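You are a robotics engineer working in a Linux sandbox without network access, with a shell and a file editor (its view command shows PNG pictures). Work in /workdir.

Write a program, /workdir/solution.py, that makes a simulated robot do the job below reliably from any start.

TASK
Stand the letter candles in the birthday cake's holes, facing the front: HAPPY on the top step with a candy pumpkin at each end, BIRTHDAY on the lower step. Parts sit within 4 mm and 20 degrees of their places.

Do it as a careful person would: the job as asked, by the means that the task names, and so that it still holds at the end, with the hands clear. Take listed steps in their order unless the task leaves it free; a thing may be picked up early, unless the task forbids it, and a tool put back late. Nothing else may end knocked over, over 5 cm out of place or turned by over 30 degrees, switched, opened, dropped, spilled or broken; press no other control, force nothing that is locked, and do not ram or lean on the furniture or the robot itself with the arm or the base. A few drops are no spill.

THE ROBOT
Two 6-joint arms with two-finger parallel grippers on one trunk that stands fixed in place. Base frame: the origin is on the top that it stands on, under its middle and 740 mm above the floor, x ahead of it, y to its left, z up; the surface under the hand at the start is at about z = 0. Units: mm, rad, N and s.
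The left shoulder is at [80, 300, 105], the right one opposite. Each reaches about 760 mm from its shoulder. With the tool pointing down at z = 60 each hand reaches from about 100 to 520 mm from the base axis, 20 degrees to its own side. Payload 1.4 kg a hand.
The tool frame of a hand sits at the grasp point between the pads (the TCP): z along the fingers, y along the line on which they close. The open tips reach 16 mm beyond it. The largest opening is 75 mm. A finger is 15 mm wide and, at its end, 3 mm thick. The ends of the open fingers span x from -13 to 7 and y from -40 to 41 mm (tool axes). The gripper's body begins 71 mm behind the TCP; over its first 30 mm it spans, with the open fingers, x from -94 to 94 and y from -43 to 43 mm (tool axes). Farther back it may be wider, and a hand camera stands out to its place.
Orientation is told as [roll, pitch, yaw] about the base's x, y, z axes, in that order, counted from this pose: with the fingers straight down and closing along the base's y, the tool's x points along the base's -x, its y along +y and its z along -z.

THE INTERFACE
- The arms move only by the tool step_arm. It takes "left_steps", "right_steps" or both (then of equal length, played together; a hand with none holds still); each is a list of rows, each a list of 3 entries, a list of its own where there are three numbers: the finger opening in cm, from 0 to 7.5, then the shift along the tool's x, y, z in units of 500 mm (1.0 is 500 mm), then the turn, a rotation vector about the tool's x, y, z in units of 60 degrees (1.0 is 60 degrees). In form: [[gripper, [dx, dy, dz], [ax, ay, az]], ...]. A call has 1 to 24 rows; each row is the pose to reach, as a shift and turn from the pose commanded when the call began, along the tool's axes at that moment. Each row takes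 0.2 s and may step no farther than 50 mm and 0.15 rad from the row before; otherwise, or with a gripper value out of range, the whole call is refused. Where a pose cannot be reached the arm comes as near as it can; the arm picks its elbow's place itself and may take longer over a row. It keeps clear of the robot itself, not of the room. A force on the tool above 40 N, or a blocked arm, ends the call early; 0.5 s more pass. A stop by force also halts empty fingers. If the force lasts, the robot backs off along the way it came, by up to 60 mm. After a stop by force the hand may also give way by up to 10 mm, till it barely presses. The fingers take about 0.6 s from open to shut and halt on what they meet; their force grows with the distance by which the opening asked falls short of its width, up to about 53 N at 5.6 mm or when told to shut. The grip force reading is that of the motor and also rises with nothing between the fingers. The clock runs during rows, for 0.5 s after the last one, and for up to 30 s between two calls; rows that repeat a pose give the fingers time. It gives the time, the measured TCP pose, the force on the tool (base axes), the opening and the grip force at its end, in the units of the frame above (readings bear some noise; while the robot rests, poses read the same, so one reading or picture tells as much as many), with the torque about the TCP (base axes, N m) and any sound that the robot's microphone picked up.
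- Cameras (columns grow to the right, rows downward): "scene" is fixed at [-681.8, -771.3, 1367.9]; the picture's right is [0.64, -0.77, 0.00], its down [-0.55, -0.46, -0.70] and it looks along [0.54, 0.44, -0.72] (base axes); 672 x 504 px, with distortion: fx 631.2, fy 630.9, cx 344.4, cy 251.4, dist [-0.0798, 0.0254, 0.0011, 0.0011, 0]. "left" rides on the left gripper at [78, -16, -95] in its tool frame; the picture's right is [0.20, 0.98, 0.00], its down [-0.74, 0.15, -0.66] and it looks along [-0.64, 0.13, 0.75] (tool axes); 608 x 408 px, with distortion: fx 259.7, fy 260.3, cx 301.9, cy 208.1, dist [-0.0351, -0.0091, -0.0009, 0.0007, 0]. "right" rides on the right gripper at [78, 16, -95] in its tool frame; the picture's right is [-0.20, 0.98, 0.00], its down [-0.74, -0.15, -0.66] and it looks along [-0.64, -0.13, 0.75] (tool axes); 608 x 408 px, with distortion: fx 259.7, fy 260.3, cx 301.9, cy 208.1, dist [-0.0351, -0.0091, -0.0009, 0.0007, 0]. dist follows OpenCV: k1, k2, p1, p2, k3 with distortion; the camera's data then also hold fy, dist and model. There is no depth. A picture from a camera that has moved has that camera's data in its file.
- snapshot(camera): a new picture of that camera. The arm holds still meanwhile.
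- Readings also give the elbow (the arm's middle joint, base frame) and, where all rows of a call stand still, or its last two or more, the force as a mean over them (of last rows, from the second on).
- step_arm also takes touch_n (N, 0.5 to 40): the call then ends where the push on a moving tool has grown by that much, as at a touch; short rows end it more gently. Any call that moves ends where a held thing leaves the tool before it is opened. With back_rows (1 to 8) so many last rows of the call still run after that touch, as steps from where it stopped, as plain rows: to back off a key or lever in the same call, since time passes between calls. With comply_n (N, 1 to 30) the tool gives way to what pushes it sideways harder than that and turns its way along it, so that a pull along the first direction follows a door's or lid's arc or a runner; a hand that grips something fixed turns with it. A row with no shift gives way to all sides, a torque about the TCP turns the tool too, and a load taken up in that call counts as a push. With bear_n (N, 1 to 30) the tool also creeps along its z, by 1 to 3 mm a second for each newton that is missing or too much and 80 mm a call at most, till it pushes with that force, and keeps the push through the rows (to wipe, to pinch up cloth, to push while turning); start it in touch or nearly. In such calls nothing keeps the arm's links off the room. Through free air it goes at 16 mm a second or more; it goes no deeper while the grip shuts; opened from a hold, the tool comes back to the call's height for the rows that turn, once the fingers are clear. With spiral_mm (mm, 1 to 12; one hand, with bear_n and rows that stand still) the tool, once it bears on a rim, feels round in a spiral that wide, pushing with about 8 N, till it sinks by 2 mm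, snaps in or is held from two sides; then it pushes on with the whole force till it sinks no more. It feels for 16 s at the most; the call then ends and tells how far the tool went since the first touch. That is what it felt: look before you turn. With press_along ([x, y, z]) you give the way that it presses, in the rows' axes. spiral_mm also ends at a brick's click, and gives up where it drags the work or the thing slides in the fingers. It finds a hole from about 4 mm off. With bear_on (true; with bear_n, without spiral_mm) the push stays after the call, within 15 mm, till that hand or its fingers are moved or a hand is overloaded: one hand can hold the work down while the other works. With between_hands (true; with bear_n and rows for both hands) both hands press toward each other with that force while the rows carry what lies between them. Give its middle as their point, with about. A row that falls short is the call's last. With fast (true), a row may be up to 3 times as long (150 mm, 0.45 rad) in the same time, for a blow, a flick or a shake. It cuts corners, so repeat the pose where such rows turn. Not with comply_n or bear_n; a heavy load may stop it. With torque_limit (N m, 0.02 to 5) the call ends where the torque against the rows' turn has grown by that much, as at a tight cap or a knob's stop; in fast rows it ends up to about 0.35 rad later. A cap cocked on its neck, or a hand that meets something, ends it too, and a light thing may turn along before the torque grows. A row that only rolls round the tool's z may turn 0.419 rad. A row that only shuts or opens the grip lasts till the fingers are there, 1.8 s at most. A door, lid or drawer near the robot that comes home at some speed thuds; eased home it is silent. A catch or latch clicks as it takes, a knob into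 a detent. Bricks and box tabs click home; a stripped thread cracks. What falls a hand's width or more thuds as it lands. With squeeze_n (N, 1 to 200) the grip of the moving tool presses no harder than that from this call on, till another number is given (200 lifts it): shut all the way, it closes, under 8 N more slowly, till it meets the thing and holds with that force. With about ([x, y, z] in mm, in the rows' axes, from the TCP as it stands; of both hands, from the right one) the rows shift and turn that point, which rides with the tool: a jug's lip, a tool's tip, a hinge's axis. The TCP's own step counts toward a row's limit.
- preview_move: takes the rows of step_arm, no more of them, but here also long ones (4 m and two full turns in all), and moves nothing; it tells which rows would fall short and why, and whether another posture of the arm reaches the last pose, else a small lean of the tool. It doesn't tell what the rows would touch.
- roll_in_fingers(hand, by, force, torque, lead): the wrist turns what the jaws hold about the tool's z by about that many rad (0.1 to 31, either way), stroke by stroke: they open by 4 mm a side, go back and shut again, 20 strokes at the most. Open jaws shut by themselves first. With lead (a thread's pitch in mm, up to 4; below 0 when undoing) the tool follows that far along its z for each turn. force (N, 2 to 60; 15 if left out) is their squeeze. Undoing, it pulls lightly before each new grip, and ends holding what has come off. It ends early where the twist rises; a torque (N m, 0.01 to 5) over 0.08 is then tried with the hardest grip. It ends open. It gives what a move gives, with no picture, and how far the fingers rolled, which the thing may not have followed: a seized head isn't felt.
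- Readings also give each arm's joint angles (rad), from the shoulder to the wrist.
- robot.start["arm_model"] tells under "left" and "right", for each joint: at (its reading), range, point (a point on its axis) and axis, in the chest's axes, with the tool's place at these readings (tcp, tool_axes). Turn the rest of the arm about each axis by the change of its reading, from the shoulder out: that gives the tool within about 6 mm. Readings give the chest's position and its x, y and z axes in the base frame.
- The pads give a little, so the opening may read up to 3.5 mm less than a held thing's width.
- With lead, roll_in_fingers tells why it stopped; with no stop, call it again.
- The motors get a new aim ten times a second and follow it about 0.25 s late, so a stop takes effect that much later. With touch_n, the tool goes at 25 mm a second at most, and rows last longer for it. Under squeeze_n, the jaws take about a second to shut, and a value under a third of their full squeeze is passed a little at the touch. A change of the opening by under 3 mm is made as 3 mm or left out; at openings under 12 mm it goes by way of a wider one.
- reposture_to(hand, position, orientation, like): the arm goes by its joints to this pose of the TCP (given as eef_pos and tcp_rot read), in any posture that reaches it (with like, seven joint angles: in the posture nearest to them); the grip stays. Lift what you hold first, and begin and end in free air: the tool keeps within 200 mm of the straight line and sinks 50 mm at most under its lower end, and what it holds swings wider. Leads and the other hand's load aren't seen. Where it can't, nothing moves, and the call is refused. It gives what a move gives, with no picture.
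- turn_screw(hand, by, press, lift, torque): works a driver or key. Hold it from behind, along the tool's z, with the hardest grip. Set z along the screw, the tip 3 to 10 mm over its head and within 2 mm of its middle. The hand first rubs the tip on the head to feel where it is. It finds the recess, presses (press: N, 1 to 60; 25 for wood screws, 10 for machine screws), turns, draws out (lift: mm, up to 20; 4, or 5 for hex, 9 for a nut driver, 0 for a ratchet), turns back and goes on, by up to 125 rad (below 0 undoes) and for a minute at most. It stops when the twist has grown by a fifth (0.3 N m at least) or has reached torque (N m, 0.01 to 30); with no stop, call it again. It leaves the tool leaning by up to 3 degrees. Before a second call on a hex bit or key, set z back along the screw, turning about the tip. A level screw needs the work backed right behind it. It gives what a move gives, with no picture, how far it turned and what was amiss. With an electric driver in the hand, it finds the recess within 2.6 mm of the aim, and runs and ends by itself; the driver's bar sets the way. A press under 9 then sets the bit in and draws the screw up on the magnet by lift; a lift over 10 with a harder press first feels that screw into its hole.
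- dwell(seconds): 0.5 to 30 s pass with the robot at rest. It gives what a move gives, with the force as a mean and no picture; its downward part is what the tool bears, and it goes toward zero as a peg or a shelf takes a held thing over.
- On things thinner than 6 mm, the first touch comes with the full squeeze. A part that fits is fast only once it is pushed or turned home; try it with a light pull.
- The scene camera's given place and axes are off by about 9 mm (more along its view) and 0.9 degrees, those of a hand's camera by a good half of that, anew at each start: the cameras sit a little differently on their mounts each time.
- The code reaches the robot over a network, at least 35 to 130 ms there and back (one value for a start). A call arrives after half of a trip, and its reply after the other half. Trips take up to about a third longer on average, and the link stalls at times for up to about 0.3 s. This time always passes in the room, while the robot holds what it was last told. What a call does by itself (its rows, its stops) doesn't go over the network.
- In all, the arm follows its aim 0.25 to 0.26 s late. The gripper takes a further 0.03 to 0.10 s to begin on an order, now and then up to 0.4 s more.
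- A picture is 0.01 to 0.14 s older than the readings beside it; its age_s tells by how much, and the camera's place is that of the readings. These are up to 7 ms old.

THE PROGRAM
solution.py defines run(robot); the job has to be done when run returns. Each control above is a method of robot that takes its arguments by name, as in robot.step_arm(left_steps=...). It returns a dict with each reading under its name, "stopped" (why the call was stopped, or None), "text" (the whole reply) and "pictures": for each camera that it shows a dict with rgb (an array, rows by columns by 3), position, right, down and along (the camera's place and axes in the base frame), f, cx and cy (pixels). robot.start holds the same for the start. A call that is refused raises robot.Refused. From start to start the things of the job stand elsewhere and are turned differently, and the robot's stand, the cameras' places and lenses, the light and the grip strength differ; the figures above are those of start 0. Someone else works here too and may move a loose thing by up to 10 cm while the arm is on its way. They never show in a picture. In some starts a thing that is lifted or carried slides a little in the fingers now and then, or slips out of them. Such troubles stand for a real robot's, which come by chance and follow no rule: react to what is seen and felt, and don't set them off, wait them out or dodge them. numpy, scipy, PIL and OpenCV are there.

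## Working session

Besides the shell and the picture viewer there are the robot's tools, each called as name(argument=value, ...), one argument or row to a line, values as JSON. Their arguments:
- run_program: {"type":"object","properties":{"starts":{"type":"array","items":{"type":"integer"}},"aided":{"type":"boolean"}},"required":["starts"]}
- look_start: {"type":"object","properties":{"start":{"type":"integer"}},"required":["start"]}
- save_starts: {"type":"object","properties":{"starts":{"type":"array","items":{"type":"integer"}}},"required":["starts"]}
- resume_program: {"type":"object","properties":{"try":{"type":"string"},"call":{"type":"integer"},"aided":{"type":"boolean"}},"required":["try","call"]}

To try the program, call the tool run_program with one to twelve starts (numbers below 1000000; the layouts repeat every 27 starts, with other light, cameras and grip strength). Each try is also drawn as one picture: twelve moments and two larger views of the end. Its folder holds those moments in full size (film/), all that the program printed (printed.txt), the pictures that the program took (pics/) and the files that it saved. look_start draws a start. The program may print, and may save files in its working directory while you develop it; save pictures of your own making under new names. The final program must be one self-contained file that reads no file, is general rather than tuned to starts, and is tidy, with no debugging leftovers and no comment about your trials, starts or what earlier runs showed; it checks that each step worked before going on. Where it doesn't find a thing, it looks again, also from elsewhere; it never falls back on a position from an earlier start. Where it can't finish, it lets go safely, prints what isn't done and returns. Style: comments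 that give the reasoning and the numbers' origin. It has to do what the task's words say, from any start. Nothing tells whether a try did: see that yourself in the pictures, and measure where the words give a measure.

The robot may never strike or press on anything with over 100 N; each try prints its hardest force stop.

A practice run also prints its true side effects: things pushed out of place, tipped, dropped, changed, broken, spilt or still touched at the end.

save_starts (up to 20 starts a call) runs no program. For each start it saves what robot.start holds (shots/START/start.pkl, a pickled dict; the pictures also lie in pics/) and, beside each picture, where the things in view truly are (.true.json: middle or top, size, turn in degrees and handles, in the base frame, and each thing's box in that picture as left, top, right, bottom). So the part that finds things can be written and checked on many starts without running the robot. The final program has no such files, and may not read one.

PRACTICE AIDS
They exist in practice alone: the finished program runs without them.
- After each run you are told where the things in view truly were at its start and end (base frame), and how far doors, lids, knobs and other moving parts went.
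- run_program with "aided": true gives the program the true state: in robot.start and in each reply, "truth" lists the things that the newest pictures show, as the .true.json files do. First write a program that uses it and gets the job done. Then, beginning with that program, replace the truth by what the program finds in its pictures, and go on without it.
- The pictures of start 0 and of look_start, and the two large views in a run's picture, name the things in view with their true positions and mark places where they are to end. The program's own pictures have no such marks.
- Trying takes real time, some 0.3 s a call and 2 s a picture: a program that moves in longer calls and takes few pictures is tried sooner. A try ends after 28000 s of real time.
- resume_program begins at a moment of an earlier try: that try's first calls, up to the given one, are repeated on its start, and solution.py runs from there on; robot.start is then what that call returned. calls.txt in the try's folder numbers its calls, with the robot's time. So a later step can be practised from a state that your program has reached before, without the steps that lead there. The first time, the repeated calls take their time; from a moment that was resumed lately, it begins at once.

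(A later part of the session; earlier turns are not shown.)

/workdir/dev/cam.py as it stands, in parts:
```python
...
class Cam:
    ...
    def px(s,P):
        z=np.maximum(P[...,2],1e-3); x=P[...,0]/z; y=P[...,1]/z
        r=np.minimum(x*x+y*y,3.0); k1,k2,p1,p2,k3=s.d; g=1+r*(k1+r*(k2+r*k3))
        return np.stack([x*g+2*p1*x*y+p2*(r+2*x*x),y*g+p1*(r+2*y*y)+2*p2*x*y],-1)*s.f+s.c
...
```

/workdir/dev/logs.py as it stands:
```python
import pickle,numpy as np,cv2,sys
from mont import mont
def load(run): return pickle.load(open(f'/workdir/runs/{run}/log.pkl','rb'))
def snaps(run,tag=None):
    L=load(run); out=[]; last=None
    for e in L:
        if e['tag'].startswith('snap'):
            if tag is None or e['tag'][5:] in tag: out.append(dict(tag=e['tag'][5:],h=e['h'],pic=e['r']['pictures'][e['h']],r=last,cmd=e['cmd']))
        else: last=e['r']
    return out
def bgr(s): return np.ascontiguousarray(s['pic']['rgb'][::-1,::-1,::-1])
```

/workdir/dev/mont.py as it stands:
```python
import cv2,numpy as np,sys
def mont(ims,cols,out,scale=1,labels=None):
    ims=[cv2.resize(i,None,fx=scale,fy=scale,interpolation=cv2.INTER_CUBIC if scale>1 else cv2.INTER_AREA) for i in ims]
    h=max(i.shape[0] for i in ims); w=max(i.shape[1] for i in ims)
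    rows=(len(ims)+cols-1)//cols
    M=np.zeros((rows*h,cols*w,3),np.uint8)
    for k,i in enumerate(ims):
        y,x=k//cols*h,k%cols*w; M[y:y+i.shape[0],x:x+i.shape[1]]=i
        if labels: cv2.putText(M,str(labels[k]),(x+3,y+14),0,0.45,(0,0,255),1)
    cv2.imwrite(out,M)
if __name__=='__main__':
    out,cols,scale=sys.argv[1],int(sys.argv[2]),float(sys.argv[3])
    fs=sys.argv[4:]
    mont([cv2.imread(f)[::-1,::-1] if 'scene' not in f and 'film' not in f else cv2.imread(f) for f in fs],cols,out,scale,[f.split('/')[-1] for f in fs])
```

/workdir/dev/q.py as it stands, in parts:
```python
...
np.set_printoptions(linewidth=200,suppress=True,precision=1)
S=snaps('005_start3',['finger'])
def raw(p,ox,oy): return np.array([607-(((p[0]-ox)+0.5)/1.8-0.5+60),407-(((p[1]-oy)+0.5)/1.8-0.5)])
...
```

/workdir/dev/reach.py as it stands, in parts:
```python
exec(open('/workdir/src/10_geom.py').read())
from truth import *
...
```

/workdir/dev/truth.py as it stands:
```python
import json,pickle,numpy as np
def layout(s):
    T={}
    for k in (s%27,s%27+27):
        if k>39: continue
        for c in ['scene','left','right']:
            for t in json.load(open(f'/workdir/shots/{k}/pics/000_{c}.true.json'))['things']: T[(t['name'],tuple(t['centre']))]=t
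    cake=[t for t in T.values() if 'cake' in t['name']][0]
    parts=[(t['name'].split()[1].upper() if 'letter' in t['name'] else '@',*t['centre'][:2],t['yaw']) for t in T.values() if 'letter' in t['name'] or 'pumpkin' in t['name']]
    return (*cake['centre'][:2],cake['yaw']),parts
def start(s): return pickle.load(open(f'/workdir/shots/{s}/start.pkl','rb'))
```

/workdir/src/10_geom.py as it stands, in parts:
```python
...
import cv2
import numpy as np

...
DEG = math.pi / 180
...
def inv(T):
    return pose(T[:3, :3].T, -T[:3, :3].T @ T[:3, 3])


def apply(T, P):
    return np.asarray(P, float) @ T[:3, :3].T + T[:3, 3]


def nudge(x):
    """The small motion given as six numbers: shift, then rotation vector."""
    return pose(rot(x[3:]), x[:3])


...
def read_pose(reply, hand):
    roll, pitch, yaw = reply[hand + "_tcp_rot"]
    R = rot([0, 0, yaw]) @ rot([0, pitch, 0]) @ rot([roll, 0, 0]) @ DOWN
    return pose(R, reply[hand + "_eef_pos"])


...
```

```bash
cd /workdir; sed -i 's/^import numpy as np$/import numpy as np\nfrom scipy.spatial import ConvexHull/' src/10_geom.py
cat > src/20_solid.py <<'E'


# --------------------------------------------------------------------------------------
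# Convex solids: they give outlines to look for, hide things, and stand in the way
# --------------------------------------------------------------------------------------

class Solid:
    def __init__(self, corners):
        hull = ConvexHull(np.asarray(corners, float))
        self.corners = hull.points[hull.vertices]
        self.planes = np.unique(hull.equations.round(4), axis=0)

    def depth_outside(self, P):
        """Distance of points from the solid (less than the true one off its edges)."""
        return (P @ self.planes[:, :3].T + self.planes[:, 3]).max(axis=-1)

    def crossed(self, eye, P, grow=0.0):
        """Which of the lines from eye to the points P pass through the solid."""
        start = self.planes[:, :3] @ eye + self.planes[:, 3] - grow
        rate = (P - eye) @ self.planes[:, :3].T
        rate[np.abs(rate) < 1e-9] = 1e-9
        at = -start / rate
        enter = np.where(rate < 0, at, 0).max(axis=1)
        leave = np.where(rate > 0, at, 1).min(axis=1)
        return enter < leave


def box(xs, ys, zs):
    return Solid([(x, y, z) for x in xs for y in ys for z in zs])


def rounded(half_x, y0, y1, radius, step):
    """Points round a rectangle with rounded corners, and the outward direction at each."""
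    points, outward = [], []
    centres = [(half_x - radius, y1 - radius), (radius - half_x, y1 - radius),
               (radius - half_x, y0 + radius), (half_x - radius, y0 + radius)]
    for k, centre in enumerate(np.array(centres)):
        for a in (np.array([1, 3, 5]) / 6 + k) * math.pi / 2:
            outward.append((math.cos(a), math.sin(a)))
            points.append(centre + radius * np.array(outward[-1]))
        side = np.round([math.cos((k + 1) * math.pi / 2), math.sin((k + 1) * math.pi / 2)])
        run = centres[(k + 1) % 4] - centre
        count = round(np.linalg.norm(run) / step)
        for i in range(count):
            outward.append(side)
            points.append(centre + radius * side + run * (i + 0.5) / count)
    return np.array(points), np.c_[np.array(outward), np.zeros(len(points))]


def at_height(points, z):
    return np.c_[points, np.full(len(points), float(z))]


def hidden(eye, P, things, grow):
    """Which points are hidden from eye by things, given as (pose, solid)."""
    out = np.zeros(len(P), bool)
    for T, solid in things:
        back = inv(T)
        out |= solid.crossed(apply(back, eye), apply(back, P), grow)
    return out
E
cat > dev/vis0.py <<'E'
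exec(open('/workdir/src/10_geom.py').read()); exec(open('/workdir/src/20_solid.py').read())
from logs import *
from cam import Cam,rect,grid
from scipy.optimize import least_squares
from scipy import ndimage as ndi
np.set_printoptions(precision=2,suppress=True,linewidth=200)
def prof(img,uv,n,s):
    t=n[:,::-1]*[1,-1]; out=0
    for k in(-1,0,1):
        p=(uv[:,None]+s[None,:,None]*n[:,None]+k*t[:,None]).astype(np.float32)
        out=out+cv2.remap(img,p[...,0],p[...,1],cv2.INTER_LINEAR,borderMode=cv2.BORDER_REPLICATE)/3
    return out
def normals(c,T,P,D,O):
    uv=c.px(apply(T,P)); t=c.px(apply(T,P+0.2*D))-uv; t/=np.linalg.norm(t,axis=1)[:,None]+1e-9
    n=t[:,::-1]*[1,-1]; n*=np.sign(np.sum(n*(c.px(apply(T,P+0.2*O))-uv),1))[:,None]; return uv,n
def edges(c,uv,n,W,reach):
    s=np.arange(-reach-3,reach+3.01,0.5); p=prof(c.rgb.astype(np.float32),uv,n,s)
    f=np.einsum('nsc,nc->ns',np.log(p+10),W); g=-ndi.gaussian_filter1d(f,2,axis=1,order=1)
    g[:,:5]=g[:,-5:]=-1; k=(g*np.exp(-0.3*(s/reach)**2)).argmax(1); i=np.arange(len(k)); st=g[i,k]*5
    d=p[i,np.maximum(k-5,0)]-p[i,np.minimum(k+5,len(s)-1)]
    g=-ndi.gaussian_filter1d(np.einsum('nsc,nc->ns',p,d),1.2,axis=1,order=1)
    k=np.clip(np.where(np.abs(np.arange(len(s))-k[:,None])<=2,g,-1e9).argmax(1),1,len(s)-2)
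    a,b,e=g[i,k-1],g[i,k],g[i,k+1]
    return s[k]+0.5*np.clip(0.5*(a-e)/(a-2*b+e-1e-9),-1,1),st
def inside(c,uv,m=4): return (uv[:,0]>m)&(uv[:,0]<c.w-m)&(uv[:,1]>m)&(uv[:,1]<c.h-m)
E
cat > dev/fing.py <<'E'
from vis0 import *
from truth import start
# finger silhouettes: fit the shape and every picture's mount
pics=[]
S=snaps('005_start3',['finger'])
for s in S:
    if s['r'][s['h']+'_width']>20: pics.append((s['h'],s['h']+'3',Cam(s['pic']),s['r']))
for k in range(40):
    st=start(k)
    for h in('left','right'): pics.append((h,h+str(k),Cam(st['pictures'][h]),st))
keys=sorted({p[1] for p in pics})
# shape: outer near edge tip(y,z) kink(y,z) knee(y,z); far inner tip(x,z), mid(x,y,z), top(x,y,z)
g0=np.array([2.3,16,6.5,-11,25.5,-53,-7.3,16,-25,0,-14,-50,4,-52.])
def segs(g):
    x=6.
    return [((x,g[0],g[1]),(x,g[2],g[3]),(0,1,0),.12,.85),((x,g[2],g[3]),(x,g[4],g[5]),(0,1,0),.1,.9),((g[6],0,g[7]),(g[8],g[9],g[10]),(0,-1,0),.1,.9),((g[8],g[9],g[10]),(g[11],g[12],g[13]),(0,-1,0),.1,.7),
     ((x,0.6,g[1]),(x,1.7,g[1]),(0,0,1),0,1),((x,0.1,g[1]),(g[6],0.1,g[7]),(0,0,1),0.25,0.8)]
def model(g,w):
    P=[];D=[];O=[];I=[]
    for sg in(1,-1):
        for i,(a,b,o,t0,t1) in enumerate(segs(g)):
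            a=np.array(a);b=np.array(b); t=np.linspace(t0,t1,[8,10,8,8,3,4][i])[:,None]
            m=np.array([1,sg,1]); P.append((a+t*(b-a)+[0,w/2,0])*m); D.append(np.tile((b-a)/np.linalg.norm(b-a)*m,(len(t),1))); O.append(np.tile(np.array(o)*m,(len(t),1))); I+=[i+10*(sg<0)]*len(t)
    return np.vstack(P),np.vstack(D),np.vstack(O),np.array(I)
X={k:np.zeros(6) for k in keys}; g=g0.copy(); sig=np.array([3,3,3,.006,.006,.006])
def Tc(p): return inv(p[2].T)@read_pose(p[3],p[0])
def fitone(p,x,reaches):
    c=p[2]; w=p[3][p[0]+'_width']; P,D,O,I=model(g,w)
    for reach in reaches:
        T=Tc(p)@nudge(x); uv,n=normals(c,T,P,D,O); off,stn=edges(c,uv,n,np.full((len(P),3),-1/3),reach)
        ok=(stn>0.25)&inside(c,uv); tg=uv+off[:,None]*n
        near=10 if p[0]=='left' else 0
        if w<60: ok&=~np.isin(I,[near+2,near+3,near+5])
        x=least_squares(lambda x:np.r_[np.sum((c.px(apply(Tc(p)@nudge(x),P))-tg)*n,1)[ok]/0.5,x/sig],x,loss='cauchy',f_scale=max(1,reach/3),max_nfev=8).x
    return x,(tg,n,ok,w)
for it in range(4):
    obs=[]
    for p in pics:
        X[p[1]],o=fitone(p,X[p[1]],(30,12,5,3) if it==0 else (4,2.5)); obs.append(o)
    ki={k:i for i,k in enumerate(keys)}
    def res(v,j):
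        p=pics[j]; tg,n,ok,w=obs[j]
        return np.sum((p[2].px(apply(Tc(p)@nudge(v[14:]),model(v[:14],w)[0]))-tg)*n,1)[ok]/0.5
    N=14+6*len(keys); A=np.zeros((N,N)); b=np.zeros(N); R=[]
    for j,p in enumerate(pics):
        v=np.r_[g,X[p[1]]]; r=res(v,j); J=np.array([(res(v+1e-4*e,j)-r)/1e-4 for e in np.eye(20)]).T; wt=1/(1+r**2); R.append(r)
        idx=np.r_[np.arange(14),14+6*ki[p[1]]+np.arange(6)]; A[np.ix_(idx,idx)]+=J.T@(J*wt[:,None]); b[idx]-=J.T@(wt*r)
    pr=np.r_[np.full(14,1/9.),np.tile(1/sig**2,len(keys))]; A+=np.diag(pr); b-=pr*np.r_[g-g0,np.concatenate([X[k] for k in keys])]
    d=np.linalg.solve(A,b); g=g+d[:14]
    for k in keys: X[k]=X[k]+d[14+6*ki[k]:20+6*ki[k]]
    print(g,np.median(np.abs(np.concatenate(R)))*.5,np.percentile(np.abs(np.concatenate(R)),90)*.5)
for h in('left','right'):
    M=np.array([X[k] for k in keys if k.startswith(h)]); M[:,3:]/=DEG; print(h,M.mean(0),M.std(0),np.abs(M).max(0))
print(X['left3'],X['right3'],X['left15'],X['right15'])
pickle.dump((g,X),open('fing.pkl','wb'))
I=model(g,75)[3]
for h in('left','right'):
  print(h,{int(i):round(float(np.median(np.concatenate([R[j][I[obs[j][2]]==i] for j,p in enumerate(pics) if p[0]==h])))*.5,2) for i in np.unique(I)})
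E
cd dev; time python3 fing.py
```

```text
[  2.62  16.74   7.3  -10.19  25.14 -52.95  -5.77  16.87 -26.35   0.46  -7.69 -56.53   2.52 -48.14] 0.44318545388662794 2.90231603011773
[  2.88  16.29   7.63 -10.55  23.88 -49.59  -5.22  16.5  -23.93   0.57  -3.81 -58.99   3.04 -43.3 ] 0.1524073900233106 1.0553737795163576
[  2.93  16.16   7.67 -10.62  23.56 -48.71  -4.84  16.43 -20.22   0.36  -0.02 -58.52   3.07 -42.4 ] 0.0800318907594367 0.31753679024238435
[  2.93  16.09   7.68 -10.69  23.02 -47.42  -4.49  16.39 -18.45   0.24   1.81 -58.19   3.05 -42.07] 0.07004134174276286 0.27360605021492923
left [-1.02 -0.12  1.06  0.12  0.04  0.1 ] [4.97 3.3  4.7  0.29 0.27 0.25] [12.74  7.41 11.26  0.68  0.75  0.51]
right [-0.57 -0.12 -0.27  0.   -0.03  0.09] [4.44 2.91 5.22 0.3  0.29 0.24] [11.56  6.03 13.3   0.78  0.67  0.65]
[ 1.22 -1.61  3.81  0.01  0.01 -0.  ] [-6.15 -2.44  1.59  0.   -0.   -0.01] [-7.78  0.24  4.35  0.01 -0.   -0.01] [-2.4   0.46 -1.33  0.   -0.    0.  ]
left {0: -0.02, 1: -0.02, 2: -0.02, 3: -0.02, 4: 0.07, 5: -0.01, 10: -0.02, 11: 0.01, 12: -0.02, 13: 0.01, 14: -0.03, 15: -0.01}
right {0: 0.01, 1: 0.0, 2: -0.02, 3: 0.02, 4: -0.05, 5: -0.0, 10: -0.01, 11: -0.01, 12: 0.01, 13: 0.05, 14: -0.03, 15: -0.08}
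real	0m32.794s
user	0m31.277s
sys	0m0.881s
```

```bash
cd /workdir && ls -la . src dev runs && cat src/10_geom.py src/20_solid.py
```

```text
.:
total 44
drwxr-xr-x  9 agent agent 4096 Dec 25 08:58 .
drwxr-xr-x 22 root  root  4096 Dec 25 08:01 ..
drwxr-xr-x  2 agent agent 4096 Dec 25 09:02 dev
drwxr-xr-x  2 agent agent 4096 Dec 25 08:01 pics
drwxr-xr-x  8 agent agent 4096 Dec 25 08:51 runs
drwxr-xr-x 42 agent agent 4096 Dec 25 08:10 shots
-rw-r--r--  1 agent agent 5532 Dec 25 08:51 solution.py
drwxr-xr-x  2 agent agent 4096 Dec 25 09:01 src
drwxr-xr-x  3 agent agent 4096 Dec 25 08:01 start0
drwxr-xr-x  2 agent agent 4096 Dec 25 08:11 view

dev:
total 328
drwxr-xr-x 2 agent agent   4096 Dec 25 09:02 .
drwxr-xr-x 9 agent agent   4096 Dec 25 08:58 ..
-rw-r--r-- 1 agent agent   3679 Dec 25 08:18 base.py
-rw-r--r-- 1 agent agent   2842 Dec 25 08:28 cakeT.pkl
-rw-r--r-- 1 agent agent   1541 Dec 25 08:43 cakeposes.py
-rw-r--r-- 1 agent agent   1664 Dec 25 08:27 cam.py
-rw-r--r-- 1 agent agent    914 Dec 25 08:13 e1.py
-rw-r--r-- 1 agent agent   2464 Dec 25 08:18 e2.py
-rw-r--r-- 1 agent agent   1486 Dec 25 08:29 e3.py
-rw-r--r-- 1 agent agent   1001 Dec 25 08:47 e4.py
-rw-r--r-- 1 agent agent   1853 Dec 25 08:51 e5.py
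-rw-r--r-- 1 agent agent   7246 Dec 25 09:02 fing.pkl
-rw-r--r-- 1 agent agent   3441 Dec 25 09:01 fing.py
-rw-r--r-- 1 agent agent    509 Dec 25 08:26 logs.py
-rw-r--r-- 1 agent agent    905 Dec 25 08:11 ls_truth.py
-rw-r--r-- 1 agent agent    801 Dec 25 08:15 mont.py
-rw-r--r-- 1 agent agent 243269 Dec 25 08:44 poses.pkl
-rw-r--r-- 1 agent agent   1389 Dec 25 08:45 q.py
-rw-r--r-- 1 agent agent   1410 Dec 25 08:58 reach.py
-rw-r--r-- 1 agent agent   3414 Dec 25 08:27 rings.py
-rw-r--r-- 1 agent agent    644 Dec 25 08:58 truth.py
-rw-r--r-- 1 agent agent   1471 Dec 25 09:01 vis0.py

runs:
total 32
drwxr-xr-x 8 agent agent 4096 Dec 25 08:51 .
drwxr-xr-x 9 agent agent 4096 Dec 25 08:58 ..
drwxr-xr-x 3 agent agent 4096 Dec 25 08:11 003_start4
drwxr-xr-x 4 agent agent 4096 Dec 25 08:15 004_start0
drwxr-xr-x 4 agent agent 4096 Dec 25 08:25 005_start3
drwxr-xr-x 4 agent agent 4096 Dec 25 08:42 006_start15
drwxr-xr-x 4 agent agent 4096 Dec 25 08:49 007_start3
drwxr-xr-x 4 agent agent 4096 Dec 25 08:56 008_start0

src:
total 20
drwxr-xr-x 2 agent agent 4096 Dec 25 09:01 .
drwxr-xr-x 9 agent agent 4096 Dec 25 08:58 ..
-rw-r--r-- 1 agent agent 5511 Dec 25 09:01 10_geom.py
-rw-r--r-- 1 agent agent 2537 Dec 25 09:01 20_solid.py
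import math

import cv2
import numpy as np
from scipy.spatial import ConvexHull

# --------------------------------------------------------------------------------------
# Poses: 4 x 4 matrices, mm and rad
# --------------------------------------------------------------------------------------

DOWN = np.diag([-1.0, 1.0, -1.0])  # tool axes at roll = pitch = yaw = 0
DEG = math.pi / 180


def rot(v):
    return cv2.Rodrigues(np.asarray(v, float))[0]


def rotvec(R):
    sine = 0.5 * np.array([R[2, 1] - R[1, 2], R[0, 2] - R[2, 0], R[1, 0] - R[0, 1]])
    if np.trace(R) > 2.99:  # OpenCV rounds very small turns to nothing
        return sine * (1 + sine @ sine / 6)
    return cv2.Rodrigues(np.ascontiguousarray(R))[0].ravel()


def pose(R=None, p=(0, 0, 0)):
    T = np.eye(4)
    if R is not None:
        T[:3, :3] = R
    T[:3, 3] = p
    return T


def upright(x, y, yaw, z=0.0):
    return pose(rot([0, 0, yaw]), (x, y, z))


def inv(T):
    return pose(T[:3, :3].T, -T[:3, :3].T @ T[:3, 3])


def apply(T, P):
    return np.asarray(P, float) @ T[:3, :3].T + T[:3, 3]


def nudge(x):
    """The small motion given as six numbers: shift, then rotation vector."""
    return pose(rot(x[3:]), x[:3])


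def six(T):
    return np.r_[T[:3, 3], rotvec(T[:3, :3])]


def skew(v):
    return np.array([[0, -v[2], v[1]], [v[2], 0, -v[0]], [-v[1], v[0], 0]])


def adjoint(T):
    """Carries small motions (six numbers) from the frame T to its parent frame."""
    A = np.zeros((6, 6))
    A[:3, :3] = A[3:, 3:] = T[:3, :3]
    A[:3, 3:] = skew(T[:3, 3]) @ T[:3, :3]
    return A


def raised(T, dz):
    return pose(p=(0, 0, dz)) @ T


def yaw_of(T):
    return math.atan2(T[1, 0], T[0, 0])


def wrap(a):
    return (a + math.pi) % (2 * math.pi) - math.pi


def level(T):
    """The same place and yaw, standing on the table."""
    return upright(T[0, 3], T[1, 3], yaw_of(T))


def read_pose(reply, hand):
    roll, pitch, yaw = reply[hand + "_tcp_rot"]
    R = rot([0, 0, yaw]) @ rot([0, pitch, 0]) @ rot([roll, 0, 0]) @ DOWN
    return pose(R, reply[hand + "_eef_pos"])


class Kinematics:
    """Closed form for the arm in arm_model: a turret, three parallel pitch joints, and a
    sideways and a rolling wrist joint whose axes meet in the point called the wrist."""

    def __init__(self, model, chest):
        used = [0, 1, 3, 4, 5, 6]  # the third of the seven listed joints is a dummy
        point = np.array(model["point"])[used] + chest
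        axis = np.array(model["axis"])[used]
        self.base = point[0, :2]
        self.offset = np.linalg.norm(point[1, :2] - self.base)
        self.height = point[1, 2]
        self.upper = np.linalg.norm(point[2] - point[1])
        self.fore = np.linalg.norm(point[3] - point[2])
        wrist = point[5] + axis[5] * ((point[4] - point[5]) @ axis[5])
        self.drop = np.linalg.norm(wrist - point[3])
        u, _, vt = np.linalg.svd(np.array(model["tool_axes"]).T)
        tool = pose(u @ vt, np.array(model["tcp"]) + chest)
        self.wrist = apply(inv(tool), wrist) * [1, 0, 1]
        # The angles here count about +z, +y, +y, +y, +x, +z of the unturned arm; the
        # model's ranges are carried over to them.
        here = self.angles(tool)
        sense = np.sign(np.sum(axis * self.chain(here)[2], axis=1))
        room = np.array(model["range"])[used] - np.array(model["at"])[used, None]
        self.low, self.high = np.sort(here[:, None] + sense[:, None] * room, axis=1).T

    def angles(self, T):
        """Joint angles for a tool pose, elbow up; None beyond the arm's length."""
        w = apply(T, self.wrist)
        dx, dy = w[:2] - self.base
        turret = math.atan2(dy, dx)
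        M = rot([0, 0, -turret]) @ T[:3, :3] @ DOWN
        pitch = math.atan2(M[0, 2], M[2, 2])
        r = math.hypot(dx, dy) - self.offset + self.drop * math.sin(pitch)
        z = w[2] - self.height + self.drop * math.cos(pitch)
        c = (r * r + z * z - self.upper ** 2 - self.fore ** 2) / (2 * self.upper * self.fore)
        if abs(c) >= 1:
            return None
        elbow = math.acos(c)
        shoulder = math.atan2(r, z) - math.atan2(self.fore * math.sin(elbow), self.upper + self.fore * c)
        return np.array([turret, shoulder, elbow, pitch - shoulder - elbow,
                         -math.asin(max(-1, min(1, M[1, 2]))), math.atan2(M[1, 0], M[1, 1])])

    def chain(self, q):
        """The tool pose, and a point on each joint's axis with that axis."""
        turret = rot([0, 0, q[0]])
        out, side, up = turret.T
        pitch = q[1] + q[2] + q[3]
        base = np.r_[self.base, 0]
        shoulder = base + self.offset * out + self.height * up
        elbow = shoulder + self.upper * (math.sin(q[1]) * out + math.cos(q[1]) * up)
        bend = elbow + self.fore * (math.sin(q[1] + q[2]) * out + math.cos(q[1] + q[2]) * up)
        wrist = bend - self.drop * (math.sin(pitch) * out + math.cos(pitch) * up)
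        R4 = turret @ rot([0, pitch, 0])
        R5 = R4 @ rot([q[4], 0, 0])
        R = R5 @ rot([0, 0, q[5]]) @ DOWN
        return (pose(R, wrist - R @ self.wrist), np.array([base, shoulder, elbow, bend, wrist, wrist]),
                np.array([up, side, side, side, R4[:, 0], R5[:, 2]]))

    def tool(self, q):
        return self.chain(q)[0]

    def spare(self, q):
        """How far the posture is from a joint's end or from the stretched elbow, in rad."""
        if q is None:
            return -1.0
        return min((q - self.low).min(), (self.high - q).min(), 0.4 * (q[2] - 0.25))


# --------------------------------------------------------------------------------------
# Convex solids: they give outlines to look for, hide things, and stand in the way
# --------------------------------------------------------------------------------------

class Solid:
    def __init__(self, corners):
        hull = ConvexHull(np.asarray(corners, float))
        self.corners = hull.points[hull.vertices]
        self.planes = np.unique(hull.equations.round(4), axis=0)

    def depth_outside(self, P):
        """Distance of points from the solid (less than the true one off its edges)."""
        return (P @ self.planes[:, :3].T + self.planes[:, 3]).max(axis=-1)

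    def crossed(self, eye, P, grow=0.0):
        """Which of the lines from eye to the points P pass through the solid."""
        start = self.planes[:, :3] @ eye + self.planes[:, 3] - grow
        rate = (P - eye) @ self.planes[:, :3].T
        rate[np.abs(rate) < 1e-9] = 1e-9
        at = -start / rate
        enter = np.where(rate < 0, at, 0).max(axis=1)
        leave = np.where(rate > 0, at, 1).min(axis=1)
        return enter < leave


def box(xs, ys, zs):
    return Solid([(x, y, z) for x in xs for y in ys for z in zs])


def rounded(half_x, y0, y1, radius, step):
    """Points round a rectangle with rounded corners, and the outward direction at each."""
    points, outward = [], []
    centres = [(half_x - radius, y1 - radius), (radius - half_x, y1 - radius),
               (radius - half_x, y0 + radius), (half_x - radius, y0 + radius)]
    for k, centre in enumerate(np.array(centres)):
        for a in (np.array([1, 3, 5]) / 6 + k) * math.pi / 2:
            outward.append((math.cos(a), math.sin(a)))
            points.append(centre + radius * np.array(outward[-1]))
        side = np.round([math.cos((k + 1) * math.pi / 2), math.sin((k + 1) * math.pi / 2)])
        run = centres[(k + 1) % 4] - centre
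        count = round(np.linalg.norm(run) / step)
        for i in range(count):
            outward.append(side)
            points.append(centre + radius * side + run * (i + 0.5) / count)
    return np.array(points), np.c_[np.array(outward), np.zeros(len(points))]


def at_height(points, z):
    return np.c_[points, np.full(len(points), float(z))]


def hidden(eye, P, things, grow):
    """Which points are hidden from eye by things, given as (pose, solid)."""
    out = np.zeros(len(P), bool)
    for T, solid in things:
        back = inv(T)
        out |= solid.crossed(apply(back, eye), apply(back, P), grow)
    return out
```

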